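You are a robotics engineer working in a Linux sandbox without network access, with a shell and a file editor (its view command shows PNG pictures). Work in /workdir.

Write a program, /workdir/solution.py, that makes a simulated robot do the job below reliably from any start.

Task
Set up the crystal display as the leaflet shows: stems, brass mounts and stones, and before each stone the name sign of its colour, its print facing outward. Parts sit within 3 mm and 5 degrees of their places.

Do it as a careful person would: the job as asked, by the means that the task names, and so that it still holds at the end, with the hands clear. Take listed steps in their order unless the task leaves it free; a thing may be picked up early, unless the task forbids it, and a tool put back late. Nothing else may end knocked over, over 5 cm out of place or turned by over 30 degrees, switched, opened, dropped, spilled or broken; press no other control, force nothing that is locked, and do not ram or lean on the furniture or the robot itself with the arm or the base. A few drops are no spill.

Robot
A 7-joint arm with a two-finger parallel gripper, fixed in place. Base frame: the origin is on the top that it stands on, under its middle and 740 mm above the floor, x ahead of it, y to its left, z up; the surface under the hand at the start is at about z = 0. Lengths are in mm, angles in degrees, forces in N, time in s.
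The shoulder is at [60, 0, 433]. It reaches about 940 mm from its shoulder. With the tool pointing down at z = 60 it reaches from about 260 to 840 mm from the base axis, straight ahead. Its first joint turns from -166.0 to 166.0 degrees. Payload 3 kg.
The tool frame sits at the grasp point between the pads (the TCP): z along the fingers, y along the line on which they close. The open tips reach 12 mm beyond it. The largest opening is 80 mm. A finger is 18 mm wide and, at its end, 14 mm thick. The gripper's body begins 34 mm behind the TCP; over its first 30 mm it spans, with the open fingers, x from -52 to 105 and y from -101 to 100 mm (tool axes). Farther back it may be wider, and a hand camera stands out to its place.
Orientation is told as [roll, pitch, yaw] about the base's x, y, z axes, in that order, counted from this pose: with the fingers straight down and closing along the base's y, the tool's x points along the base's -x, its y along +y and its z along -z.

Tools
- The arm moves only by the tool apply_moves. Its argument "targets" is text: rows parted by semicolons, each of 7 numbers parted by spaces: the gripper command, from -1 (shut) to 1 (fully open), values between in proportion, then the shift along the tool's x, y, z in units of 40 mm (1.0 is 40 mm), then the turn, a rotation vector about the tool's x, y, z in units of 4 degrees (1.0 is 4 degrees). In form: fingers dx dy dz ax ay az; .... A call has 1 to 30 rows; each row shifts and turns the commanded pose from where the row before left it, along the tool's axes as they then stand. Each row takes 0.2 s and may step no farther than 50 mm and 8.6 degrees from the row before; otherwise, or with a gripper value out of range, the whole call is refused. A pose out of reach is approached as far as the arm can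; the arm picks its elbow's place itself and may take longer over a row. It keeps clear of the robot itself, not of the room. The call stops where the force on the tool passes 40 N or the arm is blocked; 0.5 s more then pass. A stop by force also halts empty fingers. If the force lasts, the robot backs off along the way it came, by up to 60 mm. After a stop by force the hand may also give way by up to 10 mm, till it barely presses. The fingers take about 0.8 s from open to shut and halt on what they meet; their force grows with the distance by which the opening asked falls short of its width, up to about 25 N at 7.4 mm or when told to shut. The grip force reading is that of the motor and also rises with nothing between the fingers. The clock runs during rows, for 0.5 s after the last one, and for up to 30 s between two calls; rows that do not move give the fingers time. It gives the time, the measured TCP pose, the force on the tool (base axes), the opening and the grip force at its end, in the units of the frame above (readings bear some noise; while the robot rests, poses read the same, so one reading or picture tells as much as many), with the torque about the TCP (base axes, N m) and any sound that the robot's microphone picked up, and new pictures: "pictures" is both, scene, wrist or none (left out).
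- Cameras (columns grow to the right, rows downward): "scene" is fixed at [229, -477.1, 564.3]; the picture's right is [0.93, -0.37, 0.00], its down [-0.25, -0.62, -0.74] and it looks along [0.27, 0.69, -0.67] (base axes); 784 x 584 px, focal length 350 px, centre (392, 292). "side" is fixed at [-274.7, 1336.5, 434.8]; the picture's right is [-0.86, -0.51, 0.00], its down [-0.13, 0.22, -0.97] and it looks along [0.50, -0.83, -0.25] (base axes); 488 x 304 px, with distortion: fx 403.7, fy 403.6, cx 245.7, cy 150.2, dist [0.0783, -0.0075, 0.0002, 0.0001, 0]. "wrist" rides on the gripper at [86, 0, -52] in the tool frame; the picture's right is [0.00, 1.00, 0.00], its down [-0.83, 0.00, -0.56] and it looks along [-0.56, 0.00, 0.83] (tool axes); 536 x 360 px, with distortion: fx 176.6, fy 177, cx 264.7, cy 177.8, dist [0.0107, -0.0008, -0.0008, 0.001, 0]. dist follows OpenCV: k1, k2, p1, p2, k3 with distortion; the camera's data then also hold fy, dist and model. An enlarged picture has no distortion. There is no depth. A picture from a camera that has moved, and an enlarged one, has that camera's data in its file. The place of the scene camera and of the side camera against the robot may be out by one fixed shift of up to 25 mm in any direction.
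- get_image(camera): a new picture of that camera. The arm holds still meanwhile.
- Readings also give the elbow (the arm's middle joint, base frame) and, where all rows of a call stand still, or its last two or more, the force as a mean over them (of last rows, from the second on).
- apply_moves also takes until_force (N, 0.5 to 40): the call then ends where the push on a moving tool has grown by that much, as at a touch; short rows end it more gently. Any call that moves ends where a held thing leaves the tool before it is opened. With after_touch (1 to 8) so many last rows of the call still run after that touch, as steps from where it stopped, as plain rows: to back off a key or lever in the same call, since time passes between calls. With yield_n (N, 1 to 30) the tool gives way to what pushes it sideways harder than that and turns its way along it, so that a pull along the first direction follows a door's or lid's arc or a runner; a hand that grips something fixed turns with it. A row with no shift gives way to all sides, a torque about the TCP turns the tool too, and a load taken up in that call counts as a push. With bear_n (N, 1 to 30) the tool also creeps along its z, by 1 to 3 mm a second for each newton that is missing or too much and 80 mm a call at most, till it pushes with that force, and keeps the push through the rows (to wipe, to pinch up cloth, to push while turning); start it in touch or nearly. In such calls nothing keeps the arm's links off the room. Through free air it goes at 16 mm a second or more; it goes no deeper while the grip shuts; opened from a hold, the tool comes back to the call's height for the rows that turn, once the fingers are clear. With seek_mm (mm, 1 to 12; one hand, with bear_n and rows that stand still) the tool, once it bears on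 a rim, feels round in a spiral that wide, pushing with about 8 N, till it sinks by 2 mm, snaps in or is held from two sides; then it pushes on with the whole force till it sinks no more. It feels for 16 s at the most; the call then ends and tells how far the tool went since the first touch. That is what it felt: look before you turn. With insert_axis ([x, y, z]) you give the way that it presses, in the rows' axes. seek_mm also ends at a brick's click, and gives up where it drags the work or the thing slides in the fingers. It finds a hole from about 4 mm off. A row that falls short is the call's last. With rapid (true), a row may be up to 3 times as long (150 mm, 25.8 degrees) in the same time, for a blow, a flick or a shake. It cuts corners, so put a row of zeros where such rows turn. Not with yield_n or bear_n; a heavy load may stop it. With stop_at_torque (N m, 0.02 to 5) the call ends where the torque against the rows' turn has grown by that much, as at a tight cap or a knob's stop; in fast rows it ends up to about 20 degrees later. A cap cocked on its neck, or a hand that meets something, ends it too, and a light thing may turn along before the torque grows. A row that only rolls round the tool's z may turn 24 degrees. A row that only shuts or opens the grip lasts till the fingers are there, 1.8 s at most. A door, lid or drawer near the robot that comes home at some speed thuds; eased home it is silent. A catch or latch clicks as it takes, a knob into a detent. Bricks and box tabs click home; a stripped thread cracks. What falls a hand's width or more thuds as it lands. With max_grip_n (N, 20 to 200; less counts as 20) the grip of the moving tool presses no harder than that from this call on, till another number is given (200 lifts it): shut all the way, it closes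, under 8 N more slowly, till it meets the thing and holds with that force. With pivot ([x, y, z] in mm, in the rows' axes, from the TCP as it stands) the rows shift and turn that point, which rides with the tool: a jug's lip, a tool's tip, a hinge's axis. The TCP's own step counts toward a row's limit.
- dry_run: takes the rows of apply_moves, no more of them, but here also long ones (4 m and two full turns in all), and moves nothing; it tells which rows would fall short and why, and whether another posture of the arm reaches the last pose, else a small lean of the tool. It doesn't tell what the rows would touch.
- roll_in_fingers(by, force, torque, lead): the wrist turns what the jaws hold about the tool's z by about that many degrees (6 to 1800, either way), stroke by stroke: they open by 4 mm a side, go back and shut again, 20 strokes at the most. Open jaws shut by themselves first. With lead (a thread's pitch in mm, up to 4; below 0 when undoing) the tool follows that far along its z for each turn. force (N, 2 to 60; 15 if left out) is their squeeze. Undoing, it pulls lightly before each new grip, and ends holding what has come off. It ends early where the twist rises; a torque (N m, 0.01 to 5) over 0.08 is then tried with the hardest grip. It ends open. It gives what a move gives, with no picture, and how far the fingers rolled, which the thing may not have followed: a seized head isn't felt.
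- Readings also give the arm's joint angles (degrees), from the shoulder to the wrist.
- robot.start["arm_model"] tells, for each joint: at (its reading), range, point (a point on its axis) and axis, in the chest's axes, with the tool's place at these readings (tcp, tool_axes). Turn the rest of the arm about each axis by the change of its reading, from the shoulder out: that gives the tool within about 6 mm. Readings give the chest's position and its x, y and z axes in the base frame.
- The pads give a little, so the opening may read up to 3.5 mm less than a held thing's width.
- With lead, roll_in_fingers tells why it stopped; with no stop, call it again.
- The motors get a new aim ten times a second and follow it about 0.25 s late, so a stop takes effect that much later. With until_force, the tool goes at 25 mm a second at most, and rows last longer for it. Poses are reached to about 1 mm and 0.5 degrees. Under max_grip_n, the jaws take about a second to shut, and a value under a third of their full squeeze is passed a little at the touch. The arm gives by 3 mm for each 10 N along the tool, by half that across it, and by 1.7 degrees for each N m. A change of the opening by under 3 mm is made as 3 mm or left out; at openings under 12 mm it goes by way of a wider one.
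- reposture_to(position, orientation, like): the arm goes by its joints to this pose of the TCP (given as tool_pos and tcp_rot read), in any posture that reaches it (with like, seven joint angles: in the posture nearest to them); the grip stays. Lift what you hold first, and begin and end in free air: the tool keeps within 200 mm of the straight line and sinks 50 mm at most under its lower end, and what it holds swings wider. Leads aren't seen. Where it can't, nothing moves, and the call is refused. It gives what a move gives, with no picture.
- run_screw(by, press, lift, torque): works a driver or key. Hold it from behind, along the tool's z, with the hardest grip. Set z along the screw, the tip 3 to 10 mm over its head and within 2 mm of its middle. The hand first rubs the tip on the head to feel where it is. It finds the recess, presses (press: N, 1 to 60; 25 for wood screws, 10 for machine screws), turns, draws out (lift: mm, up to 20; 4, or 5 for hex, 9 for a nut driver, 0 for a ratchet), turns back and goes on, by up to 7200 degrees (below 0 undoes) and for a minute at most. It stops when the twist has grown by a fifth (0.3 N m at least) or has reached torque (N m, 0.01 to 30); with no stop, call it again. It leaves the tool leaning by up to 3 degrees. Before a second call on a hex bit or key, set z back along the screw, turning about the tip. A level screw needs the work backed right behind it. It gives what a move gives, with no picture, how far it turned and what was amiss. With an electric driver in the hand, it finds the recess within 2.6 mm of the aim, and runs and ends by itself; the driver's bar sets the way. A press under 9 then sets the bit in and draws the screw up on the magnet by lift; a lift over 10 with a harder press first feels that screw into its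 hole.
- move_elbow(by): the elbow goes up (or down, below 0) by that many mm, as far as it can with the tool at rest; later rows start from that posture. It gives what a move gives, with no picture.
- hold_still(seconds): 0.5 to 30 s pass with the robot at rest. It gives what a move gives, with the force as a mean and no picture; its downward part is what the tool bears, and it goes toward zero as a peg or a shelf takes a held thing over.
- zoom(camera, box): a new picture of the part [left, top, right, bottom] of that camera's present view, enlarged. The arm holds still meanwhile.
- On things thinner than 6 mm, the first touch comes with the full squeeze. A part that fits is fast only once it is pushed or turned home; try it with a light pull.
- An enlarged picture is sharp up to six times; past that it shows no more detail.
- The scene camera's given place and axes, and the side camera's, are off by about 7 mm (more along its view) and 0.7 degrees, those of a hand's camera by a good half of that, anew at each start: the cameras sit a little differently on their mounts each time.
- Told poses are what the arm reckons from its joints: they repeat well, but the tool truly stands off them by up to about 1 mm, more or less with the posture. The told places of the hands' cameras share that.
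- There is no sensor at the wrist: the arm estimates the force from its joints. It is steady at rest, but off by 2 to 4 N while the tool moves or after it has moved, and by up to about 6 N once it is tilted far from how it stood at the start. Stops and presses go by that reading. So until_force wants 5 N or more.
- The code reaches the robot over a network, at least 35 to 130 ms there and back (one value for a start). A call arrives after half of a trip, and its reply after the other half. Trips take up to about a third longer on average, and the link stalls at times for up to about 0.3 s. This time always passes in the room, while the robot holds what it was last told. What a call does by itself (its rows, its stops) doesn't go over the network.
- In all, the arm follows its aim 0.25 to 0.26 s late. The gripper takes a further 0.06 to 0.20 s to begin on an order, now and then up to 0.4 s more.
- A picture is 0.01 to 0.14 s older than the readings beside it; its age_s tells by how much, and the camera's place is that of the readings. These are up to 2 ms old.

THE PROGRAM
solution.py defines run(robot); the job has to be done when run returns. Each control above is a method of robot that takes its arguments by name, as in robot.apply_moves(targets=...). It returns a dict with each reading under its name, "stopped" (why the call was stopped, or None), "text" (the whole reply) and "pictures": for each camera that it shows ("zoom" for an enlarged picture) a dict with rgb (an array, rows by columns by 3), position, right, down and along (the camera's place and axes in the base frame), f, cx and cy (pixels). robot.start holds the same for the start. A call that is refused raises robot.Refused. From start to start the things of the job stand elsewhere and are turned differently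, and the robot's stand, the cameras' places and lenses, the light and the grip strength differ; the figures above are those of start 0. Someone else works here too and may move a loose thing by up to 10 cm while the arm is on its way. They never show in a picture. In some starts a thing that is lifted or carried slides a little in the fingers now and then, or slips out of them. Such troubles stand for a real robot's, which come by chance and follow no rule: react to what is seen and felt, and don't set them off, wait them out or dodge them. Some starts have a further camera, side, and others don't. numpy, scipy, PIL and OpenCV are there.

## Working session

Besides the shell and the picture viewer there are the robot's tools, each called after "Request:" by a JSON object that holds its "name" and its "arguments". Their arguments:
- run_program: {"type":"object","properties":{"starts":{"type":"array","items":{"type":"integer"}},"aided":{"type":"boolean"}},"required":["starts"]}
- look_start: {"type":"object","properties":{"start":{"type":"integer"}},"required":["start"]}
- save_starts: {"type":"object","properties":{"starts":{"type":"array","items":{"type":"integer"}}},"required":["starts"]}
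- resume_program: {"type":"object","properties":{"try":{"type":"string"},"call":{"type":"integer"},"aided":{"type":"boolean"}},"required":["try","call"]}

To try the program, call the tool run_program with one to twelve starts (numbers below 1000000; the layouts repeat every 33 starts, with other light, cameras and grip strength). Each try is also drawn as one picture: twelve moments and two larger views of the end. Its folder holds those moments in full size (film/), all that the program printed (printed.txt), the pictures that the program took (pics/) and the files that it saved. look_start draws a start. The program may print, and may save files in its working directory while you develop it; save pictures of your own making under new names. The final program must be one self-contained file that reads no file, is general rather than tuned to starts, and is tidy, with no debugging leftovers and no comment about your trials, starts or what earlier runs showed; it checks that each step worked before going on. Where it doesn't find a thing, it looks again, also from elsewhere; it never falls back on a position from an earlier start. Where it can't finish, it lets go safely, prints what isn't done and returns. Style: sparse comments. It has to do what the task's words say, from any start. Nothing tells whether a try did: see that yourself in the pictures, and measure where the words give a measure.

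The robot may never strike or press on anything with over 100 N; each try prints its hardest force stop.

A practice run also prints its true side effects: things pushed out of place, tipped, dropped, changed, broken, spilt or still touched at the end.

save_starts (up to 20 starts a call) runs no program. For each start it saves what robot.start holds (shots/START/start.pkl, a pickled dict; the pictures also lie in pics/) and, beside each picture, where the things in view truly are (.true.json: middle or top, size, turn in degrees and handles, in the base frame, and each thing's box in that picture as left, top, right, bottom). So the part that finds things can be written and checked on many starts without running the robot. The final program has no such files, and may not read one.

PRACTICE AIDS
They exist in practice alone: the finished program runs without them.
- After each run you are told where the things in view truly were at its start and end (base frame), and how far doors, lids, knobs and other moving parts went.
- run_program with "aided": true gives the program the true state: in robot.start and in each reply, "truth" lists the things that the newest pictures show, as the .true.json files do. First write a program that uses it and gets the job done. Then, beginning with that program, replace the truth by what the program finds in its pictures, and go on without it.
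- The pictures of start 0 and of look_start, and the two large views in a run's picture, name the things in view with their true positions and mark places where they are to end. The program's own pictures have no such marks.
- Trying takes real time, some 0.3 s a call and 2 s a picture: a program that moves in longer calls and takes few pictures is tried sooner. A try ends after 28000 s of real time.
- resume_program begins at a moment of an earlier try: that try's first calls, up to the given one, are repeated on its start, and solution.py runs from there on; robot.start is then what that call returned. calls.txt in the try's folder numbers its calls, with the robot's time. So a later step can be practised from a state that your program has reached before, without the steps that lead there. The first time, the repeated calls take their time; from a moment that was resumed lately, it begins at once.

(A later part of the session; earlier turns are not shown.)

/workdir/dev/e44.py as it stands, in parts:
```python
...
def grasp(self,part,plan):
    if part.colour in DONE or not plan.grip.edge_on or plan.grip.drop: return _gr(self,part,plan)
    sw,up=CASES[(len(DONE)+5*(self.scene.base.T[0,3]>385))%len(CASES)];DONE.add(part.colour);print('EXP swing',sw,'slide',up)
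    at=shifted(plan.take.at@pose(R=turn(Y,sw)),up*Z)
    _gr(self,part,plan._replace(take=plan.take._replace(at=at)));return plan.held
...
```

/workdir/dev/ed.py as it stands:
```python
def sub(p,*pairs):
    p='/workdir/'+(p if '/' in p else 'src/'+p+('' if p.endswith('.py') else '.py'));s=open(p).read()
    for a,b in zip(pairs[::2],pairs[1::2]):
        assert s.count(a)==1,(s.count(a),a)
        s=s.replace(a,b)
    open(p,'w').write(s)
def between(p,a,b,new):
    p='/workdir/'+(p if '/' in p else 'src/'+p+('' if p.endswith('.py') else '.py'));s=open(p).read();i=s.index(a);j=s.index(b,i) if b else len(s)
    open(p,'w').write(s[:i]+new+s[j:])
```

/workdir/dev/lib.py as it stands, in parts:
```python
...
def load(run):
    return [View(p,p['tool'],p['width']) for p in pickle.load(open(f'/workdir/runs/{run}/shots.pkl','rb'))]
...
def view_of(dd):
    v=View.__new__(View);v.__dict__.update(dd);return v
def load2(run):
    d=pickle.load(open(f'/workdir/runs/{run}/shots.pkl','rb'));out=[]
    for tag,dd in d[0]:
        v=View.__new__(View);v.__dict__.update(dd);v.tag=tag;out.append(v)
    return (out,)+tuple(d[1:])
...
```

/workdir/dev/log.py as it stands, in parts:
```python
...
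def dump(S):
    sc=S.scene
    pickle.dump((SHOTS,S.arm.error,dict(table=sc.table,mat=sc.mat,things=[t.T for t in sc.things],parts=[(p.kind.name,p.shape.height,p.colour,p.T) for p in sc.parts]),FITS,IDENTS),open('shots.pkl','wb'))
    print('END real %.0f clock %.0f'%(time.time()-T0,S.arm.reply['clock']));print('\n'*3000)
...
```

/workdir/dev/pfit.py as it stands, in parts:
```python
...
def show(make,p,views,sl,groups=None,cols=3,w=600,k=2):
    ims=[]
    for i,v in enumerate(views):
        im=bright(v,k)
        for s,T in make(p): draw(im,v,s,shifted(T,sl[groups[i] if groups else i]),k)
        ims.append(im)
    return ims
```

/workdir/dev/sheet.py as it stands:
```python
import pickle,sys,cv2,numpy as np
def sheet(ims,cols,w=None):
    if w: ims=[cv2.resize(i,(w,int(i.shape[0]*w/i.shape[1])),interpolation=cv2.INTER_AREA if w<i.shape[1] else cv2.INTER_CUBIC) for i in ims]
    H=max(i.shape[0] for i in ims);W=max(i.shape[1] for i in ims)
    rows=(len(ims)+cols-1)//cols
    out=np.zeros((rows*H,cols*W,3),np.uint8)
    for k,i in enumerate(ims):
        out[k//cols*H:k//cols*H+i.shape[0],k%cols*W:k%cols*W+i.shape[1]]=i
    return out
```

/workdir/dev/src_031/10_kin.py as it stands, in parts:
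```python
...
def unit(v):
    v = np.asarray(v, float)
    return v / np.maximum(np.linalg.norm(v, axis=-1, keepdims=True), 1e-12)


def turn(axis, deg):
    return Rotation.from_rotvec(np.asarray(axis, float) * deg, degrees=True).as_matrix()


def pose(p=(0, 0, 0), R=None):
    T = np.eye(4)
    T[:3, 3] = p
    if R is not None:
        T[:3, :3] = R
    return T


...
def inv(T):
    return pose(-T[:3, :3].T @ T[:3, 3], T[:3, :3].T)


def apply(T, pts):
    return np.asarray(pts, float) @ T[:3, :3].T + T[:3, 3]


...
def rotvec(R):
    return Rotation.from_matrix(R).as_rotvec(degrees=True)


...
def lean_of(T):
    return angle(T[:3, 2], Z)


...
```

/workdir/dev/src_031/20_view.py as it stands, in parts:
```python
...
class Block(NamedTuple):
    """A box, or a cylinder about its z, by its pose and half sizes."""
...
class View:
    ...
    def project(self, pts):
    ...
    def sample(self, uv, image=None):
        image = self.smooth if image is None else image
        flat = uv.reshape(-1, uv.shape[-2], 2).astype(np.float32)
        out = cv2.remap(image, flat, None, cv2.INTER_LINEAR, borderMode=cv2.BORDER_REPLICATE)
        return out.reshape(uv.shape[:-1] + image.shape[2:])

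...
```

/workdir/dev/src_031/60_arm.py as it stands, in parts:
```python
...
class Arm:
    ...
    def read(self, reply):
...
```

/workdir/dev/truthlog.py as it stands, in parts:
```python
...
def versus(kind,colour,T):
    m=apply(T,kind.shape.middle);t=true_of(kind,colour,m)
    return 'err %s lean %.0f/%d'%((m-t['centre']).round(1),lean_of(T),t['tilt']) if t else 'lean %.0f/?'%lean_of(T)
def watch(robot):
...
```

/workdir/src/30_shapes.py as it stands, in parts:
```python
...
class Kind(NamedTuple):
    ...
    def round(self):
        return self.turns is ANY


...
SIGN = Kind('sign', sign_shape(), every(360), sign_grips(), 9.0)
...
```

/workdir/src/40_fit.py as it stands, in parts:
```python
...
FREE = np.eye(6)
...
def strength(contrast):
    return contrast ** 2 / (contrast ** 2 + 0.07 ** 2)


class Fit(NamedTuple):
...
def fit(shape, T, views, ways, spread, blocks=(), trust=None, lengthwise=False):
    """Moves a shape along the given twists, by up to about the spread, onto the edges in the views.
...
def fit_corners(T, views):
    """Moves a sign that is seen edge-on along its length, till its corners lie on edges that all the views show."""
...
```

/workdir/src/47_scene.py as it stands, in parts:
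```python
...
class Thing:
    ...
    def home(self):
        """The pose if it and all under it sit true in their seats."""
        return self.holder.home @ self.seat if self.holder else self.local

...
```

```bash
cd /workdir
cat dev/lib.py dev/t41.py dev/t57.py dev/t58.py | cut -c1-240; grep -h -E 'SITS.*sign' runs/033_*/printed.txt | grep -v -E 'lean [0-9]+/(0|1|2|3|\?)$' | cut -c1-150
```

```text
import sys,glob,time,json; sys.path.insert(0,'/workdir/dev')
from sheet import *
for _f in sorted(glob.glob('/workdir/src/*.py')): exec(compile(open(_f).read(),_f,'exec'))
np.set_printoptions(suppress=True,precision=2,linewidth=160)
def load(run):
    return [View(p,p['tool'],p['width']) for p in pickle.load(open(f'/workdir/runs/{run}/shots.pkl','rb'))]
def bright(v,k=1):
    im=cv2.resize(v.rgb[...,::-1],None,fx=k,fy=k,interpolation=cv2.INTER_CUBIC)
    return (255*(im/255.)**.6).astype('u1')
def draw(im,v,shape,T,k=1,col=(0,255,0),blocks=()):
    e=Edges(shape,T,v,blocks)
    for u in e.uv: cv2.circle(im,tuple(np.round(((u+.5)*k-.5)*16).astype(int)),8*(k>1)+4,col,-1,cv2.LINE_AA,4)
import functools
View.smooth=functools.cached_property(lambda v:cv2.GaussianBlur(v.rgb.astype(np.float32),(0,0),.7));View.smooth.__set_name__(View,'smooth')
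def view_of(dd):
    v=View.__new__(View);v.__dict__.update(dd);return v
def load2(run):
    d=pickle.load(open(f'/workdir/runs/{run}/shots.pkl','rb'));out=[]
    for tag,dd in d[0]:
        v=View.__new__(View);v.__dict__.update(dd);v.tag=tag;out.append(v)
    return (out,)+tuple(d[1:])
def truth(st):
    tr={}
    for f in glob.glob(f'/workdir/shots/{st%33}/pics/*.true.json'):
        for t in json.load(open(f))['things']: tr[tuple(t['centre'])]=t
    return list(tr.values())
def tile(ims,cols,size=(536,360),out='/tmp/a.png'):
    ims=[cv2.resize(i,size,interpolation=cv2.INTER_AREA) for i in ims];ims+=[ims[0]*0]*(-len(ims)%cols)
    cv2.imwrite(out,np.vstack([np.hstack(ims[k:k+cols]) for k in range(0,len(ims),cols)]))
DESIGN=[('purple',60),('pink',90),('green',120),('blue',90),('yellow',60)]
def world(st):
    sc=st if isinstance(st,dict) else pickle.load(open('/workdir/dev/worlds.pkl','rb'))[st];S=Scene.__new__(Scene);S.table=sc['table'];S.mat=sc['mat']
    S.things=[Thing(s,T) for s,T in zip((LEAFLET,BASE,STEM_RACK,SIGN_RACK),sc['things'])];S.leaflet,S.base,S.stem_rack,S.sign_rack=S.things;S.parts=[]
    S.room=[under(0),box((MAT_HALF[0]+12,-2000,0),(2000,2000,2000)).moved(S.table)]
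    for k,h,c,T in sc['parts']:
        kind={'sign':SIGN,'mount':MOUNT,'stem':STEMS.get(int(h)),'stone':STONES.get(c)}[k];hold={'sign':S.sign_rack,'stem':S.stem_rack}.get(k)
        t=Thing(kind.shape,T,kind,c,hold);t.T=T;S.parts.append(t)
    return S
def topview(S,extra=(),k=0.55,c=(330,-20),size=(640,420)):
    im=np.full((size[1],size[0],3),40,'u1');P=lambda p:np.int32(np.c_[size[0]/2-(p[:,1]-c[1])*k,size[1]/2-(p[:,0]-c[0])*k])
    cv2.polylines(im,[P(apply(S.table,frame(-378,378,-578,578,0)))],True,(90,130,170))
    for b in S.blocks():
        pts=apply(b.T,ring(b.half[0],0,16)) if b.round else corners(b)
        cv2.polylines(im,[cv2.convexHull(P(pts))],True,(200,200,200) if any(b is s for s in STAND) else (80,200,255))
    for T,balls,col in extra:
        for q,r in zip(P(apply(T,balls[:,:3])),balls[:,3]): cv2.circle(im,tuple(map(int,q)),int(r*k),col)
    return im
from lib import *
import collections
from multiprocessing import Pool
cases=pickle.load(open('/tmp/verify.pkl','rb'))
def about(p,axis,a): return pose(p)@pose(R=turn(np.array(axis,float),a))@pose(-np.array(p,float))
FAULTS={'SIGN.':{'tilt+':about((0,25,0),X,-11),'tilt-':about((0,-25,0),X,11),'up4':pose(4*Z),'up9':pose(9*Z)},
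 'STEMS':{'up6':pose(6*Z),'up18':pose(18*Z),'lx':about((0,0,10),X,6),'ly':about((0,0,10),Y,6)},
 'MOUNT':{'up5':pose(5*Z),'up12':pose(12*Z),'lx':about((0,0,6),X,8),'ly':about((0,0,6),Y,8)},
 'STONE':{'rx':pose((0,2,0))@about((0,-15,0),X,11),'ry':pose((2,0,0))@about((-15,0,0),Y,-11),'rx-':pose((0,-2,0))@about((0,15,0),X,-11),'ry-':pose((-2,0,0))@about((15,0,0),Y,11)}}
exec(open(sys.argv[1]).read())
def one(c):
    r,n,name,home,d,blocks=c;v=view_of(d);shape=eval(name);blocks=[Block(*b) for b in blocks]
    sight=unit(apply(home,shape.middle)-v.eye)
    obl=abs(sight@home[:3,0])>.35 if name[:4]=='SIGN' else angle(sight,-Z)>25
    out={'true':judge(shape,home,v,blocks)}
    for k,D in FAULTS[name[:5]].items():
        h=home@inv(D)
        out[k]=judge(shape,h,v,[b for b in blocks])
    return name[:5],obl,out,(r,n,name)
if __name__=='__main__':
    res=Pool(2).map(one,[c for c in cases if len(sys.argv)<3 or c[2][:4] in sys.argv[2]],4)
    g=collections.defaultdict(list)
    for k,o,out,w in res: g[k,o].append(out)
    for k in sorted(g): print(k,len(g[k]),{f:'%.2f'%np.mean([o[f][0] for o in g[k]]) for f in g[k][0]},'true score',np.percentile([o['true'][1] for o in g[k]],[0,5,25,50]).round(2))
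    print([(w,o['true']) for k,ob,o,w in res if ob and not o['true'][0]][:12])
    pickle.dump(res,open('/tmp/vres.pkl','wb'))
from lib import *
import re,os
P='/workdir/dev/asides.pkl';ev=pickle.load(open(P,'rb')) if os.path.exists(P) else {}
for run in sys.argv[1:]:
  for d in sorted(glob.glob('/workdir/runs/%s_*'%run)):
    V,err,sc,F=load2(d.split('/')[-1])[:4]
    for l in open(d+'/printed.txt'):
        if l.startswith('TAKE'): face=' sign' in l and re.search(r'\((.*)\) tilt (\S+)',l)[1].split(',')[2]==' 4'
        m=re.match(r'(SLID|HOLD) \[(\d+), (\d+)\] (\w+) sign',l)
        if m and face and m[4]!='yellow':
            vs=[V[int(m[2])],V[int(m[3])]];v0=V[int(m[2])-1]
            cs=[(apply(inv(v.tool),t['centre']),t['tilt']) for v in vs+[v0] for t in v.truth if m[4]+' name' in t['name']]
            c=np.mean([a for a,_ in cs],0);c[1]=0;tool=vs[1].tool
            T=next(f[3] for f in F if f[0]==vs[1].n and 'hold' in f[1]);x=tool[:3,1]*np.sign(T[:3,0]@tool[:3,1]);y=unit(np.cross(Z,x))
            R=np.stack([x,y,np.cross(x,y)],1)
            for v in vs+[v0]: v.carry(tool@inv(v.tool))
            opts=[pose(apply(tool,c),R@turn(X,s*cs[0][1]))@pose(-SIGN.shape.middle) for s in (1,-1)]
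            best=max(opts,key=lambda T:fit(SIGN.shape,T,vs,FREE[:4],(1,1,1,1),(),(.4,.5,.5,.5),True).score)
            ev[d[-11:]+' #'+m[2]]=dict(views=[{k:x for k,x in v.__dict__.items() if k!='smooth'} for v in vs+[v0]],true=inv(tool)@best,tilt=(round(angle(tool[:3,2],-Z)),cs[0][1]))
pickle.dump(ev,open(P,'wb'));print(len(ev))
from lib import *
import types,os
src=open('/workdir/src/40_fit.py').read();src=src[src.index('def fit_corners'):];src=src[:src.index('\n\n\n')]
for a,b in zip(sys.argv[2::2],sys.argv[3::2]): assert a in src,a;src=src.replace(a,b)
import lib;exec(src,lib.__dict__)
ev=pickle.load(open('/workdir/dev/asides.pkl','rb'));rng=np.random.default_rng(1)
R=[];M=[]
for name,e in ev.items():
    tool=e['views'][0]['tool'];true=e['true'];vs=[view_of(dict(v)) for v in e['views'][:int(os.environ.get('N',2))]];bad=[]
    down=unit(np.cross(np.cross(tool[:3,1],-Z),tool[:3,1]));pads=inv(tool)@pose(tool[:3,3],np.stack([np.cross(tool[:3,1],down),tool[:3,1],down],1))
    for kind in range(4):
        dx,sag,sw=[rng.normal(0,.4,3),(rng.choice([-1,1])*rng.uniform(2,6),rng.uniform(-2,1),rng.uniform(-3,3)),(rng.uniform(-1,1),rng.uniform(2,12),rng.uniform(-4,4)),(rng.uniform(-4,4),rng.uniform(-2,8),rng.uniform(-22,22))][kind]
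        H=Handler.__new__(Handler);H.arm=types.SimpleNamespace(T=tool.copy());H.part=Thing(SIGN.shape,np.eye(4),SIGN,'pink');H.grip=Grip(90,28,4)
        H.taken=inv(pads@pose(sag*Z+dx*X,turn(Y,sw))@inv(pads))@true
        s=H.hold_in(vs);d=inv(true)@H.held;m=np.r_[apply(d,SIGN.shape.middle)-SIGN.shape.middle,rotvec(d[:3,:3])[0]]
        ok=abs(m[1])<2.2 and abs(m[3])<4 and abs(m[2])<3
        R.append((kind,ok));M+=[m]*bool(ok and kind)
        if not ok: bad.append((kind,m[1:].round().tolist()))
    if bad and sys.argv[1]=='v': print(name,e['tilt'],bad)
R=np.array(R);print(sys.argv[3::2],np.array([R[R[:,0]==k,1].mean() for k in range(4)]),np.mean(M,0),np.std(M,0))
NOTSITS green sign [ 2.32 -1.33  3.51] lean 11.2 sway 5.9 [30, 31] err [ 3.9 -2.3 -0.8] lean 11/12
NOTSITS green sign [ 1.94 -1.26  3.78] lean 11.8 sway 5.7 [30, 31, 32] err [ 3.1 -2.5 -0.4] lean 12/12
NOTSITS green sign [ 1.37 -0.6   3.91] lean 11.7 sway 4.8 [31, 32, 33] err [ 3.  -3.8 -0.5] lean 12/12
NOTSITS purple sign [0.12 0.07 4.1 ] lean 11.6 sway 3.4 [52, 53] err [-0.6  0.1 -0.2] lean 12/11
NOTSITS purple sign [0.65 0.5  4.75] lean 11.5 sway 3.3 [52, 53, 54] err [0.4 1.6 0.1] lean 11/11
NOTSITS purple sign [0.88 0.59 4.44] lean 11.6 sway 3.1 [53, 54, 55] err [0.7 0.9 0.4] lean 12/11
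NOTSITS green sign [ 1.62 -0.85  4.4 ] lean 12.2 sway 5.4 [32, 33] err [ 2.2 -2.7  0. ] lean 12/12
NOTSITS green sign [ 0.3  -0.71  3.69] lean 12.3 sway 4.4 [32, 33, 34] err [ 2.1 -3.7 -0.6] lean 12/12
NOTSITS green sign [ 1.51 -0.98  3.87] lean 11.9 sway 5.2 [33, 34, 35] err [ 2.3 -2.7 -0.5] lean 12/12
SITS purple sign [0.32 0.1  0.04] lean 2.4 sway 1.0 [54, 55] err [ 4.3 -5.4 -5. ] lean 2/14
NOTSITS blue sign [ 0. -0. -0.] lean 0.0 sway 0.0 [88, 89] err [-8.5  9.5 -9.6] lean 0/28
NOTSITS blue sign [ 0. -0. -0.] lean 0.0 sway 0.0 [88, 89, 90] err [-8.6  9.9 -9.5] lean 0/28
NOTSITS blue sign [ 0. -0. -0.] lean 0.0 sway 0.0 [89, 90, 91] err [-8.5  9.3 -9.1] lean 0/28
SITS green sign [-0.52  0.26  0.02] lean 0.5 sway 0.6 [145, 146] err [-193.5   83.6    4.9] lean 0/25
NOTSITS green sign [ 2.32 -1.5   3.64] lean 11.7 sway 6.1 [190, 191] err [43.4 19.5 -3.3] lean 12/23
NOTSITS green sign [ 2.54 -2.03  3.75] lean 11.9 sway 6.7 [190, 191, 192] err [43.8 19.  -2.7] lean 12/23
NOTSITS green sign [0.26 0.14 4.38] lean 11.8 sway 3.6 [191, 192, 193] err [41.6 19.9 -2.9] lean 12/23
SITS green sign [-0.48  0.35 -0.22] lean 0.8 sway 0.7 [202, 203] err [-194.5   86.6    5.7] lean 1/23
SITS green sign [-0.11  0.56  0.23] lean 0.3 sway 0.5 [236, 237] err [-194.6   87.1    5.8] lean 0/23
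NOTSITS green sign [ 1.57 -1.42  3.99] lean 11.6 sway 5.5 [31, 32] err [ 1.7 -1.8 -0.7] lean 12/12
NOTSITS green sign [ 1.4  -1.35  3.91] lean 11.6 sway 5.4 [31, 32, 33] err [ 2.1 -1.8 -0.3] lean 12/12
NOTSITS green sign [0.09 0.04 4.08] lean 11.7 sway 3.5 [32, 33, 34] err [ 0.6 -1.8 -1.1] lean 12/12
NOTSITS purple sign [-0.68  0.69  3.98] lean 11.9 sway 4.5 [53, 54] err [-3.6  3.  -0.6] lean 12/12
NOTSITS purple sign [-0.85  0.61  3.96] lean 11.9 sway 4.6 [53, 54, 55] err [-3.6  2.2 -1. ] lean 12/12
NOTSITS purple sign [-0.51  1.18  3.97] lean 12.1 sway 4.7 [54, 55, 56] err [-2.7  2.8 -0.4] lean 12/12
```

```bash
cd /workdir && cat src/47_scene.py | sed -n 1,140p; cat src/60_arm.py
```

```text
# ---------------------------------------------------------------- what stands where

class Thing:
    """A shape at a pose, which is counted from its holder if it sits in one."""

    def __init__(self, shape, T, kind=None, colour=None, holder=None):
        self.shape, self.kind, self.colour = shape, kind, colour
        self.holder, self.local, self.seat = holder, T, T if holder else None
        self.drift, self.trials, self.unread = np.zeros(3), 0, False

    @property
    def root(self):
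        return self.holder.root if self.holder else self

    @property
    def home(self):
        """The pose if it and all under it sit true in their seats."""
        return self.holder.home @ self.seat if self.holder else self.local

    @property
    def sway(self):
        """How far the top of a seated part is to the side of where it should be."""
        return apply(self.T - self.home, self.shape.height * Z) * [1, 1, 0]

    @property
    def offset(self):
        """How far its middle is."""
        return apply(self.T - self.home, self.shape.middle) * [1, 1, 0]

    @property
    def fallen(self):
        return lean_of(self.T) > 30 or (not self.holder and (self.T[2, 3] > 5 or self.kind.name in ('sign', 'stem')))

    def rests_on(self, other):
        return self is other or bool(self.holder and self.holder.rests_on(other))

    @property
    def T(self):
        return self.holder.T @ self.local if self.holder else self.local

    @T.setter
    def T(self, T):
        self.local = inv(self.holder.T) @ T if self.holder else T

    @property
    def blocks(self):
        return [b.moved(self.T) for b in self.shape.blocks]

    @property
    def points(self):
        return apply(self.T, self.shape.points)

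    @property
    def middle(self):
        return apply(self.T, self.shape.middle)

    def __str__(self):
        size = '%d mm ' % self.shape.height if self.kind.name == 'stem' else ''
        return size + (self.colour + ' ' if self.colour else '') + self.kind.name


def hue_and_chroma(rgb, grey):
    level = np.float32((rgb + 6) / (grey + 6))
    hue = cv2.cvtColor(level.reshape(-1, 1, 3), cv2.COLOR_RGB2HSV)[:, 0, 0].reshape(level.shape[:-1])
    return hue, np.ptp(np.log(level), axis=-1)


def hue_misses(hue):
    return abs(wrap(np.asarray(hue)[..., None] - np.array(list(HUES.values()))))


def silhouette(shape, T, view, corner=(0, 0), size=None):
    mask = np.zeros((view.size if size is None else size)[::-1], np.uint8)
    for body in shape.bodies:
        uv = np.int32(8 * (view.project(apply(T, body)) - corner))
        cv2.fillConvexPoly(mask, cv2.convexHull(uv), 1, shift=3)
    return mask > 0


def ways_in(axes, T, picks):
    """Twists of a thing at T that shift it along, or turn it about, the axes of another frame."""
    rel = inv(axes) @ T
    R, p = rel[:3, :3], rel[:3, 3]
    ways = np.block([[R, np.zeros((3, 3))], [np.radians(np.cross(np.eye(3), p)) @ R, R]])
    return ways[picks]


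def level_ways(shape, T):
    return ways_in(pose(apply(T, shape.middle)), T, [0, 1, 5])


def may_be(kind, colour, seen):
    """Whether a part can show that colour; brass counts as yellow."""
    return seen == colour or (seen == 'yellow' and kind.name != 'stone')


class Blob(NamedTuple):
    view: View
    mask: np.ndarray
    filled: np.ndarray
    free: np.ndarray
    colour: str
    uv: np.ndarray
    spot: np.ndarray
    grain: float

    def overlap(self, shape, T):
        reach = int(95 / self.grain)
        low = np.maximum(self.uv.astype(int) - reach, 0)
        high = np.minimum(self.uv.astype(int) + reach, self.view.size)
        cut = np.s_[low[1]:high[1], low[0]:high[0]]
        drawn = silhouette(shape, T, self.view, low, high - low) & self.free[cut]
        hits = (drawn & self.mask[cut]).sum() * 0.4 + (drawn & self.filled[cut]).sum() * 0.6
        return hits / max((drawn | self.mask[cut]).sum(), 1)


class Backdrop:
    """What a view should show of the mat and the wooden blocks, and where it shows something else."""

    def __init__(self, scene, view, *without):
        self.view = view
        u, v = np.meshgrid(*[np.arange(0, n, 2) + 0.5 for n in view.size])
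        ground = view.on_level(np.c_[u.ravel(), v.ravel()], 0)
        face, depth = np.where(scene.on_mat(ground, 3), 0, -1), np.ones(len(ground))
        wooden, clear = scene.things[1:], np.ones(len(ground), bool)
        for k, block in enumerate(scene.tops()):
            at = block.entry(view.eye, ground)
            hit = at < depth
            pts = apply(inv(block.T), view.eye + at[hit, None] * (ground[hit] - view.eye))
            face[hit], depth[hit] = 1 + 3 * k + (abs(pts) - block.half).argmax(1), at[hit]
            clear &= ~block.grown(3.5).hides(view.eye, ground)
        holes = [box(loop.min(0) - 2, loop.max(0) + 2).moved(t.T) for t in wooden for loop in t.shape.loops]
        others = scene.blocks(*wooden, *without) + [b.moved(view.tool) for b in hand_blocks(view.opening)]
        for block in holes + [b.grown(3.5) for b in others]:
            i = np.nonzero(face >= 0)[0]
            face[i[block.entry(view.eye, ground[i]) < depth[i]]] = -1
        self.face, self.depth, clear = (
            a.reshape(u.shape).repeat(2, 0).repeat(2, 1)[:view.size[1], :view.size[0]]


# ---------------------------------------------------------------- driving the arm

FINEST = 0.19


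class Arm:
    """The robot's controls in terms of poses, with its latest readings."""

    def __init__(self, robot):
        self.robot = robot
        self.grip = 1.0
        self.error = np.eye(4)
        self.read(robot.start)

    def read(self, reply):
        self.reply = reply
        R = Rotation.from_euler('xyz', reply['tcp_rot'], degrees=True).as_matrix() @ DOWN
        self.T = pose(reply['tool_pos'], R)
        self.q = np.array(reply['joint angles'], float)
        self.opening = float(reply['gripper_width'])
        self.force = np.array(reply['ft_force'], float)
        self.stopped = reply['stopped']
        self.short = 'out of reach' in reply.get('text', '')

    def rows(self, start, goal, step, rest=0):
        shift, spin = goal[:3, 3] - start[:3, 3], rotvec(start[:3, :3].T @ goal[:3, :3])
        count = int(np.clip(np.ceil(max(np.linalg.norm(shift) / step, np.linalg.norm(spin) / 6)), 1, 30 - rest))
        rows = [np.r_[self.grip, (start[:3, :3] @ turn(spin, k / count)).T @ shift / count / 40, spin / count / 4]
                for k in range(count)]
        rows += [np.r_[self.grip, np.zeros(6)]] * rest
        return ';'.join(' '.join('%.5f' % v for v in row) for row in rows)

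    def miss(self, goal):
        return np.linalg.norm(goal[:3, 3] - self.T[:3, 3])

    def slide(self, goal, step=20.0, rest=0, **options):
        """Moves the tool in a straight line; tells whether it went unhindered."""
        self.read(self.robot.apply_moves(targets=self.rows(self.T, goal, step, rest), **options))
        return not self.stopped and self.miss(goal) < 3

    def settle(self, goal, within=0.35, tries=5):
        """Corrects the small sideways miss that a move leaves."""
        for _ in range(tries):
            miss = (goal - self.T)[:3, 3]
            if np.hypot(*miss[:2]) < within:
                return
            self.slide(pose(self.T[:3, 3] + miss * [0.7, 0.7, 0.5], goal[:3, :3]))

    def open_to(self, width):
        self.grip = float(np.clip(width / 40 - 1, -1, 1))
        self.slide(self.T, rest=2)

    def hop(self, q):
        T = tool_pose(q)
        angles = Rotation.from_matrix(T[:3, :3] @ DOWN.T).as_euler('xyz', degrees=True)
        try:
            self.read(self.robot.reposture_to(position=T[:3, 3].tolist(), orientation=angles.tolist(),
                                              like=q.tolist()))
        except self.robot.Refused:
            for step in np.linspace(self.q, q, int(abs(q - self.q).max() / 8) + 2)[1:]:
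                if not self.slide(tool_pose(step)):
                    return False
        return not self.stopped and self.miss(T) < 6

    def look(self, around=None, border=1.15):
        """A wrist picture, enlarged to the given points if there are any."""
        if around is None:
            picture = self.robot.get_image(camera='wrist')['pictures']['wrist']
        else:
            lens = self.robot.start['pictures']['wrist']
            size = np.array(lens['rgb'].shape[1::-1], float)
            c = apply(inv(self.T @ CAMERA @ self.error), around)
            uv = np.clip(c[:, :2] / np.maximum(c[:, 2:], 1) * lens['f'] + [lens['cx'], lens['cy']], 0, size)
            least = max(1 / 6, FINEST * lens['f'] / np.linalg.norm(c, axis=1).min())
            half = size / 2 * min(max((np.ptp(uv, axis=0) * border / size).max(), least), 0.99)
            middle = np.clip((uv.min(0) + uv.max(0)) / 2, half, size - half)
            frame_box = np.r_[middle - half, middle + half].round(1).tolist()
            picture = self.robot.zoom(camera='wrist', box=frame_box)['pictures']['zoom']
        return View(picture, self.T, self.opening).mount(self.error)
```

```bash
cd /workdir/dev && cat show.py && python show.py 033_start138 54 55 88 89 90 91; grep -n 'fit#55' ../runs/033_start138/printed.txt
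```

```text
from lib import *
# show.py run n [n..] : pictures with the fits made on them
V,err,sc,F=load2(sys.argv[1])[:4];ims=[];k=1
for n in map(int,sys.argv[2:]):
    v=V[n];im=bright(v,k)
    last={}
    for f in F:
        if f[0]==n: last.setdefault((f[1],f[2]),f)
    for f in last.values():
        v.T=f[9];v.eye=v.T[:3,3]
        if f[2]!='?': draw(im,v,eval(f[2]),f[4],k,(0,255,0),[Block(*b) for b in f[8]])
    cv2.putText(im,str(n),(5,20),0,.7,(255,255,255));ims.append(im)
tile(ims,min(3,len(ims)) if len(ims)!=4 else 2,(536,360) if len(ims)>4 else (804,540))
232:   fit#55 check_seat BASE score 0.87 seen 0.14 d [-0.72 -0.4  -0.29] [ 0.    0.   -0.08]
235:   fit#55 measure SIGN.shape score 0.49 seen 1.45 d [1.03 0.36 0.04] [0. 0. 0.]
236:   fit#55 measure SIGN.shape score 0.50 seen 1.46 d [0.32 0.1  0.04] [-1.68  1.68 -0.  ]
237:   fit#55 sits SIGN.shape score 0.50 seen 1.46 d [ 1.2  -1.22  0.21] [0. 0. 0.]
238:   fit#55 sits SIGN.shape score 0.53 seen 1.43 d [ 1.74 -0.9  -3.01] [10.66  8.43  0.15]
```

View /tmp/a.png

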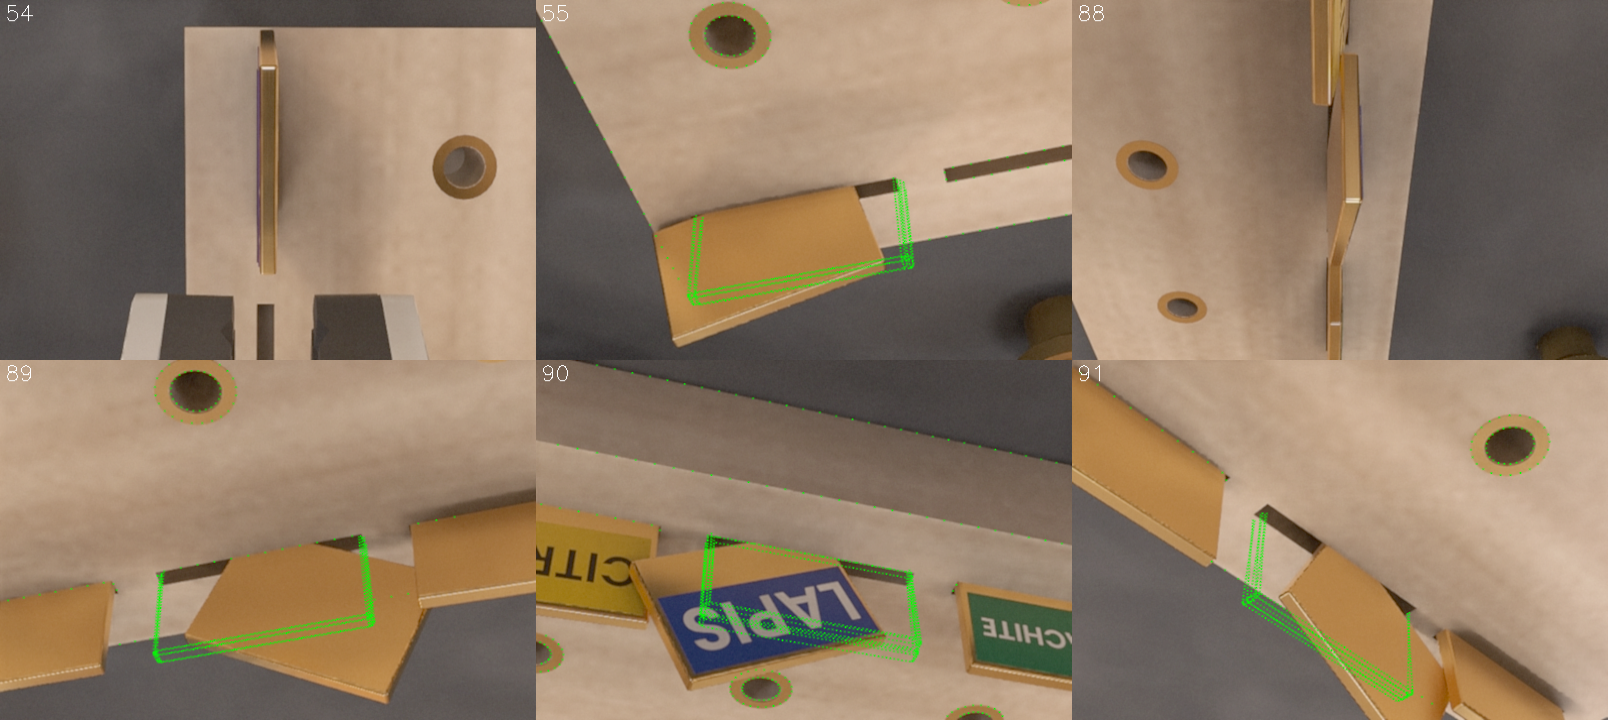

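```bash
cd /workdir/dev && cat > t70.py <<'E'
from lib import *
import re,os
P='/workdir/dev/seated.pkl';ev={}
for run in sys.argv[1:]:
  for d in sorted(glob.glob('/workdir/runs/%s_*'%run)):
    if not os.path.exists(d+'/shots.pkl'): continue
    V,err,sc,F=load2(d.split('/')[-1])[:4];k=0
    for l in open(d+'/printed.txt'):
        m=re.match(r'(NOT)?SITS (\w+) sign .*\[([\d, ]+)\] err \[(.*)\] lean \d+/(\d+)',l)
        if m:
            ns=eval('['+m[3]+']');f=next((f for f in F if f[0]==ns[-1] and f[1]=='measure' and f[2]=='SIGN.shape' and any(m[2]+' name' in t['name'] and np.linalg.norm(apply(f[3],SIGN.shape.middle)-t['centre'])<25 for t in V[ns[-1]].truth)),None)
            if f is None: continue
            t=next(t for t in V[ns[-1]].truth if m[2]+' name' in t['name']);dz=t['centre'][2]-apply(f[3],SIGN.shape.middle)[2]
            k+=1
            if dz<1.8 and k%3: continue
            ev[d[-12:]+str(ns)+m[2]]=dict(views=[{k:x for k,x in V[n].__dict__.items() if k!='smooth'} for n in ns],home=f[3],blocks=f[8],dz=dz,tilt=int(m[5]),centre=t['centre'])
pickle.dump(ev,open(P,'wb'));print(len(ev),sum(e['dz']>1.8 for e in ev.values()))
E
python t70.py 029 030 031 032 033
cat > t71.py <<'E'
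from lib import *
from multiprocessing import Pool
ev=pickle.load(open('/workdir/dev/seated.pkl','rb'))
def one(name):
    e=ev[name];views=[view_of(dict(v)) for v in e['views']];home=e['home'];blocks=[Block(*b) for b in e['blocks']];shape=SIGN.shape
    sl=[v for v in views if abs(unit(apply(home,shape.middle)-v.eye)@home[:3,0])>.22] or views
    found=fit(shape, home, views, FREE[[0, 1, 2, 4]], (1, 1.2, 0.6, 10), blocks, (0.3, 0.5, 0.2, 4))
    low=fit(shape, found.T, sl, FREE[:3], (2, 2, 1), blocks, (0.6, 0.6, 0.2), True)
    seeds=[pose(6*Z)]+[pose((0,s*(25-9/np.tan(np.radians(a))),0),turn(X,s*a))@pose(25*s*Y) for s in (1,-1) for a in (14,27)]
    hs=[fit(shape, home@S, sl, FREE[:5], (2, 3, 4, 9, 6), blocks,(0.6, 2, 3, 8, 3), True) for S in seeds]
    hs=[h for h in hs if apply(h.T-home,shape.middle)[2]>1.8]
    high=max(hs,key=lambda h:h.score) if hs else Fit(home,0,0)
    return name,e['dz'],e['tilt'],len(sl),len(views),found.score,low.score,high.score,np.linalg.norm(apply(high.T,shape.middle)-e['centre'])
res=Pool(2).map(one,list(ev),2)
for r in res:
    if r[1]>1.8 or r[6]<.62 or r[7]>r[6]-.03: print(r[0],np.array(r[1:]))
g=np.array([r[5:8] for r in res if r[1]<1.8]);print(len(g),np.percentile(g,[0,5,50,100],0))
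E
time python t71.py
```

```text
135 31
/029_start72[57, 58]pink [ 4.33 13.    1.    2.    0.33  0.13  0.8   1.01]
/029_start72[57, 58, 59]pink [ 4.58 13.    2.    3.    0.26  0.18  0.77  1.28]
/029_start72[58, 59, 60]pink [ 4.02 13.    3.    3.    0.24  0.25  0.68  1.23]
/029_start80[61, 62]green [0.98 0.   2.   2.   0.67 0.72 0.76 1.27]
/030_start72[91, 92]purple [ 4.18 12.    1.    2.    0.43  0.18  0.67  3.68]
/030_start72[91, 92, 93]purple [ 4.24 12.    2.    3.    0.35  0.18  0.79  0.76]
/030_start72[92, 93, 94]purple [ 3.69 12.    3.    3.    0.15  0.2   0.51  0.82]
031_start103[207, 208]purple [0.23 0.   2.   2.   0.86 0.86 0.85 2.2 ]
031_start105[177, 178]pink [0.61 0.   2.   2.   0.61 0.57 0.3  6.49]
031_start110[83, 84]green [ 0.77  0.    2.    2.    0.5   0.54  0.21 25.86]
031_start117[173, 174]purple [-0.07  0.    2.    2.    0.62  0.59  0.6   2.49]
032_start132[173, 174]pink [-0.04  0.    1.    2.    0.62  0.83  0.82  6.11]
032_start133[178, 179]purple [0.7  0.   2.   2.   0.8  0.79 0.79 1.87]
032_start133[188, 189]green [0.81 0.   2.   2.   0.82 0.8  0.78 2.11]
032_start139[177, 178]pink [-0.42  0.    2.    2.    0.59  0.6   0.47 13.65]
032_start140[172, 173]green [0.56 0.   2.   2.   0.85 0.88 0.85 1.96]
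032_start142[51, 52]purple [ 4.7  12.    1.    2.    0.54  0.17  0.64  4.4 ]
032_start142[51, 52, 53]purple [ 4.89 12.    2.    3.    0.36  0.18  0.63  3.88]
032_start142[52, 53, 54]purple [ 4.75 12.    3.    3.    0.18  0.17  0.54  2.46]
032_start142[195, 196]pink [ 0.97  0.    2.    2.    0.58  0.53  0.35 23.78]
032_start144[179, 180]pink [ 0.42  0.    2.    2.    0.6   0.61  0.49 28.06]
032_start147[77, 78]green [ 5.87 14.    1.    2.    0.32  0.15  0.79  1.63]
032_start147[77, 78, 79]green [ 5.67 14.    2.    3.    0.23  0.15  0.65  0.96]
032_start147[78, 79, 80]green [ 6.49 14.    3.    3.    0.24  0.28  0.63  0.92]
032_start147[429, 430]green [ 0.11  0.    2.    2.    0.54  0.54  0.22 26.55]
032_start147[535, 536]pink [0.52 0.   2.   2.   0.72 0.76 0.77 2.05]
033_start134[30, 31]green [ 4.3  12.    1.    2.    0.38  0.3   0.65  1.83]
033_start134[30, 31, 32]green [ 4.21 12.    2.    3.    0.33  0.27  0.72  0.93]
033_start134[31, 32, 33]green [ 4.43 12.    3.    3.    0.24  0.26  0.56  4.45]
033_start134[52, 53]purple [ 4.34 11.    1.    2.    0.47  0.21  0.81  2.36]
033_start134[52, 53, 54]purple [ 4.69 11.    2.    3.    0.3   0.18  0.63  0.86]
033_start134[53, 54, 55]purple [ 4.03 11.    3.    3.    0.21  0.2   0.68  0.91]
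033_start138[32, 33]green [ 4.35 12.    1.    2.    0.37  0.18  0.8   1.22]
033_start138[32, 33, 34]green [ 4.25 12.    2.    3.    0.31  0.18  0.66  3.3 ]
033_start138[33, 34, 35]green [ 4.4  12.    3.    3.    0.2   0.2   0.66  0.73]
033_start138[54, 55]purple [ 5.07 14.    1.    2.    0.5   0.14  0.82  1.9 ]
033_start138[88, 89]blue [ 9.6  28.    1.    2.    0.29  0.07  0.61  4.9 ]
033_start138[88, 89, 90]blue [ 9.51 28.    2.    3.    0.24  0.23  0.37  7.92]
033_start138[89, 90, 91]blue [ 9.11 28.    3.    3.    0.18  0.2   0.4   6.09]
033_start138[222, 223]pink [ 0.83  0.    1.    2.    0.65  0.59  0.25 25.8 ]
033_start143[31, 32]green [ 4.7  12.    1.    2.    0.46  0.2   0.81  1.26]
033_start143[31, 32, 33]green [ 4.24 12.    2.    3.    0.34  0.28  0.73  1.1 ]
033_start143[32, 33, 34]green [ 5.18 12.    3.    3.    0.25  0.26  0.54  0.74]
033_start143[53, 54]purple [ 4.57 12.    1.    2.    0.46  0.2   0.78  3.41]
033_start143[53, 54, 55]purple [ 4.99 12.    2.    3.    0.36  0.19  0.65  2.96]
033_start143[54, 55, 56]purple [ 4.37 12.    3.    3.    0.2   0.18  0.65  1.43]
104 [[0.5  0.53 0.13]
 [0.6  0.59 0.14]
 [0.72 0.76 0.24]
 [0.86 0.88 0.85]]
real	1m41.684s
user	3m14.154s
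sys	0m0.552s
```

```bash
cd /workdir && cat > /tmp/ed1.py <<'E'
import sys;sys.path.insert(0,'/workdir/dev')
from ed import *
between('40_fit','def fit_corners','def calibrate','''def fit_corners(T, views, pivot, sag):
    """Slides and swings a sign that is seen edge-on, till its corners lie on edges that all the views show.

    Its lowest point is known to hang lower than the pose says, by about the sag."""
    plane, marks = apply(T, np.mgrid[0:1, -70:70:0.2, -50:70:0.2].T[:, :, 0]), []
    for view in views:
        image = cv2.blur(view.smooth, (7, 1))
        step = np.roll(image, 1, 0) - np.roll(image, -1, 0)
        short = np.linalg.norm([step, 1.5 * (step - cv2.blur(step, (31, 1)))], axis=3).min(0)
        edge = strength(1.6 * short / (np.linalg.norm(cv2.blur(image, (1, 11)), axis=2) + 40))
        marks.append(view.sample(view.project(plane), ndimage.gaussian_filter1d(edge, 1.2, 0)))
    along, up, swing = np.mgrid[-12:12.1:0.25, -1.5:1.6:0.25, -32:32.1].reshape(3, -1, 1)
    eye, pivot = (apply(inv(T), p) @ [0, 1, 1j] for p in (views[0].eye, pivot))
    spin = np.exp(1j * np.radians(swing))
    swung = pivot - pivot * spin
    foot = swung.real + along + 1j * (25 * abs(spin.imag) - sag + up)
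    eye, slid = (eye - foot) / spin, foot - swung
    sides = np.clip(np.c_[-eye.imag, eye.real - 25, eye.imag - 34, -25 - eye.real] / 14, 0, 1) ** 3
    both, either = (f(sides, np.roll(sides, 1, 1)) for f in (np.minimum, np.maximum))
    cells = 5 * (foot + spin * [-24.8 + 0.2j, 24.8 + 0.2j, 24.8 + 33.8j, -24.8 + 33.8j] + 70 + 50j)
    marked = ndimage.map_coordinates(np.min(marks, 0), [cells.imag, cells.real], order=0)
    score = (np.where(both > 0, both, either > 0) * (marked - 0.3)).sum(1, keepdims=True)
    doubt = 0.045 * np.log(1 + along ** 2 + swing ** 2) + 0.06 * (up ** 2 + np.maximum(slid.imag, 0) ** 2)
    k = (score - doubt).argmax()
    return T @ pose([0, foot[k, 0].real, foot[k, 0].imag], turn(X, swing[k, 0]))


''')
E
sed -n '/def between/,/^$/p' dev/ed.py; python /tmp/ed1.py && grep -n -A3 'swing\[k, 0\]' src/40_fit.py
cd dev; cat > t72.py <<'E'
from lib import *
import types,os,re
src=open('/workdir/src/40_fit.py').read();src=src[src.index('def fit_corners'):];src=src[:src.index('\n\n\n')]
for a,b in zip(sys.argv[2::2],sys.argv[3::2]): assert a in src,a;src=src.replace(a,b)
import lib;exec(src,lib.__dict__)
P='/workdir/dev/swung.pkl'
if not os.path.exists(P):
  ev={}
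  for d in sorted(glob.glob('/workdir/runs/033_*')):
    V,err,sc,F=load2(d.split('/')[-1])[:4];case=None
    for l in open(d+'/printed.txt'):
        if l.startswith('EXP swing'): case=l.strip()
        if l.startswith('EXP   z'): sag=float(l.split()[2])
        if l.startswith('Trouble'): case=None
        m=re.match(r'SQUARED (\d+) (\w+)',l)
        if m and case and m[2]!='yellow':
            n=int(m[1]);vs=V[n-3:n];tool=vs[2].tool;t=next(t for t in vs[2].truth if m[2]+' name' in t['name'])
            T=next(f[3] for f in F if f[0]==n-1 and 'square' in f[1]);x=tool[:3,1]*np.sign(T[:3,0]@tool[:3,1]);y=unit(np.cross(Z,x))
            ev[d[-4:]+' '+case]=dict(views=[{k:x for k,x in v.__dict__.items() if k!='smooth'} for v in vs],T=pose(tool[:3,3]-28*Z,np.stack([x,y,np.cross(x,y)],1)),sag=sag,t=t)
        if m: case=None
  pickle.dump(ev,open(P,'wb'))
def solve(T,vs,p,sag): return fit(SIGN.shape, lib.fit_corners(T,vs,p,sag), vs, FREE[:4], (1, 1, 1, 1), (), (0.4, 0.5, 0.3, 0.3), True).T
for name,e in pickle.load(open(P,'rb')).items():
    vs=[view_of(dict(v)) for v in e['views']];T=solve(e['T'],vs,vs[2].tool[:3,3],e['sag'])
    if sys.argv[1]=='v' or abs(lean_of(T)-e['t']['tilt'])>3: print(name,'sag',e['sag'],'err',(e['T'][:3,:3].T@(apply(T,SIGN.shape.middle)-e['t']['centre'])).round(1),'lean %.0f/%d'%(lean_of(T),e['t']['tilt']))
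ev=pickle.load(open('/workdir/dev/asides.pkl','rb'));rng=np.random.default_rng(1)
R=[];M=[]
for name,e in ev.items():
    tool=e['views'][0]['tool'];true=tool@e['true'];vs=[view_of(dict(v)) for v in e['views']];bad=[]
    if e['tilt'][1]>1: continue
    for kind in range(3):
        dx,sag=[rng.normal(0,.4,2),(rng.choice([-1,1])*rng.uniform(2,6),rng.uniform(-2,1)),(rng.uniform(-1,1),rng.uniform(2,12))][kind]
        T=solve(true@pose((0,dx,sag)),vs,tool[:3,3],sag+rng.normal(0,.5));d=inv(true)@T;m=np.r_[apply(d,SIGN.shape.middle)-SIGN.shape.middle,rotvec(d[:3,:3])[0]]
        ok=abs(m[1])<2.2 and abs(m[3])<3 and abs(m[2])<3
        R.append((kind,ok));M+=[m]*bool(ok and kind)
        if not ok: bad.append((kind,m[1:].round().tolist()))
    if bad and sys.argv[1]=='v': print(name,e['tilt'],bad)
R=np.array(R);print(sys.argv[3::2],len(R)//3,np.array([R[R[:,0]==k,1].mean() for k in range(3)]),np.mean(M,0),np.std(M,0))
E
time python t72.py v
```

```text
def between(p,a,b,new):
    p='/workdir/'+(p if '/' in p else 'src/'+p+('' if p.endswith('.py') else '.py'));s=open(p).read();i=s.index(a);j=s.index(b,i) if b else len(s)
    open(p,'w').write(s[:i]+new+s[j:])
139:    return T @ pose([0, foot[k, 0].real, foot[k, 0].imag], turn(X, swing[k, 0]))
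140-
141-
142-def calibrate(views, poses, error, blocks):
t134 EXP swing -8 slide 12 sag 14.2 err [ 0.5 -6.8  4.6] lean 20/8
t134 EXP swing 25 slide 0 sag 8.1 err [ 0.2 11.7 -2.4] lean 15/25
t134 EXP swing 4 slide 0 sag 0.5 err [-0.  -1.8 -0.7] lean 0/3
t134 EXP swing -4 slide 6 sag 6.8 err [0.7 6.5 0.8] lean 6/3
t138 EXP swing 15 slide 0 sag 3.8 err [-1.2 -3.5  0.8] lean 14/12
t138 EXP swing -15 slide 0 sag 4.7 err [-0.5 -0.4 -2.8] lean 5/15
t138 EXP swing -25 slide 4 sag 10.2 err [-1.1 -4.  -6.9] lean 2/25
t143 EXP swing -8 slide 12 sag 15.0 err [-1.4  0.3  5.9] lean 27/8
t143 EXP swing 25 slide 0 sag 7.4 err [-1.2 -0.6  0.2] lean 28/25
t143 EXP swing 4 slide 0 sag 1.8 err [-0.3 -1.8 -1.5] lean 0/3
t143 EXP swing -4 slide 6 sag 7.4 err [0.3 5.3 9.1] lean 28/3
t147 EXP swing 15 slide 0 sag 4.0 err [ 1.   4.9 -5.6] lean 0/14
t147 EXP swing 0 slide 11 sag 11.0 err [  0.5 -11.1  10.6] lean 32/0
[] 13 [1. 1. 1.] [-0.21  0.11  0.33  0.1 ] [0.41 0.33 0.31 0.62]
real	0m8.671s
user	0m14.201s
sys	0m0.225s
```

```bash
cd /workdir/dev && rm swung.pkl && sed -i "s|^            ev\[d\[-4:\]|            for v in vs: v.carry(tool@inv(v.tool))\n            ev[d[-4:]|" t72.py && python t72.py v
```

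```text
t134 EXP swing -8 slide 12 sag 14.2 err [ 0.3 -0.7  0.8] lean 8/8
t134 EXP swing 25 slide 0 sag 8.1 err [-1.  -5.3 -4.3] lean 9/25
t134 EXP swing 4 slide 0 sag 0.5 err [-0.1  0.  -0.1] lean 2/3
t134 EXP swing -4 slide 6 sag 6.8 err [ 0.4 -0.5 -0.3] lean 3/3
t138 EXP swing 15 slide 0 sag 3.8 err [-1.1  0.7  0.3] lean 12/12
t138 EXP swing -15 slide 0 sag 4.7 err [-0.1 -0.4  0.2] lean 15/15
t138 EXP swing -25 slide 4 sag 10.2 err [-0.7  0.4  0.8] lean 23/25
t143 EXP swing -8 slide 12 sag 15.0 err [-1.7  0.4 -1. ] lean 8/8
t143 EXP swing 25 slide 0 sag 7.4 err [-0.9 -3.3 -3.3] lean 16/25
t143 EXP swing 4 slide 0 sag 1.8 err [-0.4  0.1 -1. ] lean 3/3
t143 EXP swing -4 slide 6 sag 7.4 err [0.3 0.5 0.5] lean 3/3
t147 EXP swing 15 slide 0 sag 4.0 err [ 0.7 -1.3 -0.7] lean 12/14
t147 EXP swing 0 slide 11 sag 11.0 err [ 0.6 -1.3 -0.3] lean 0/0
[] 13 [1. 1. 1.] [-0.21  0.11  0.33  0.1 ] [0.41 0.33 0.31 0.62]
```

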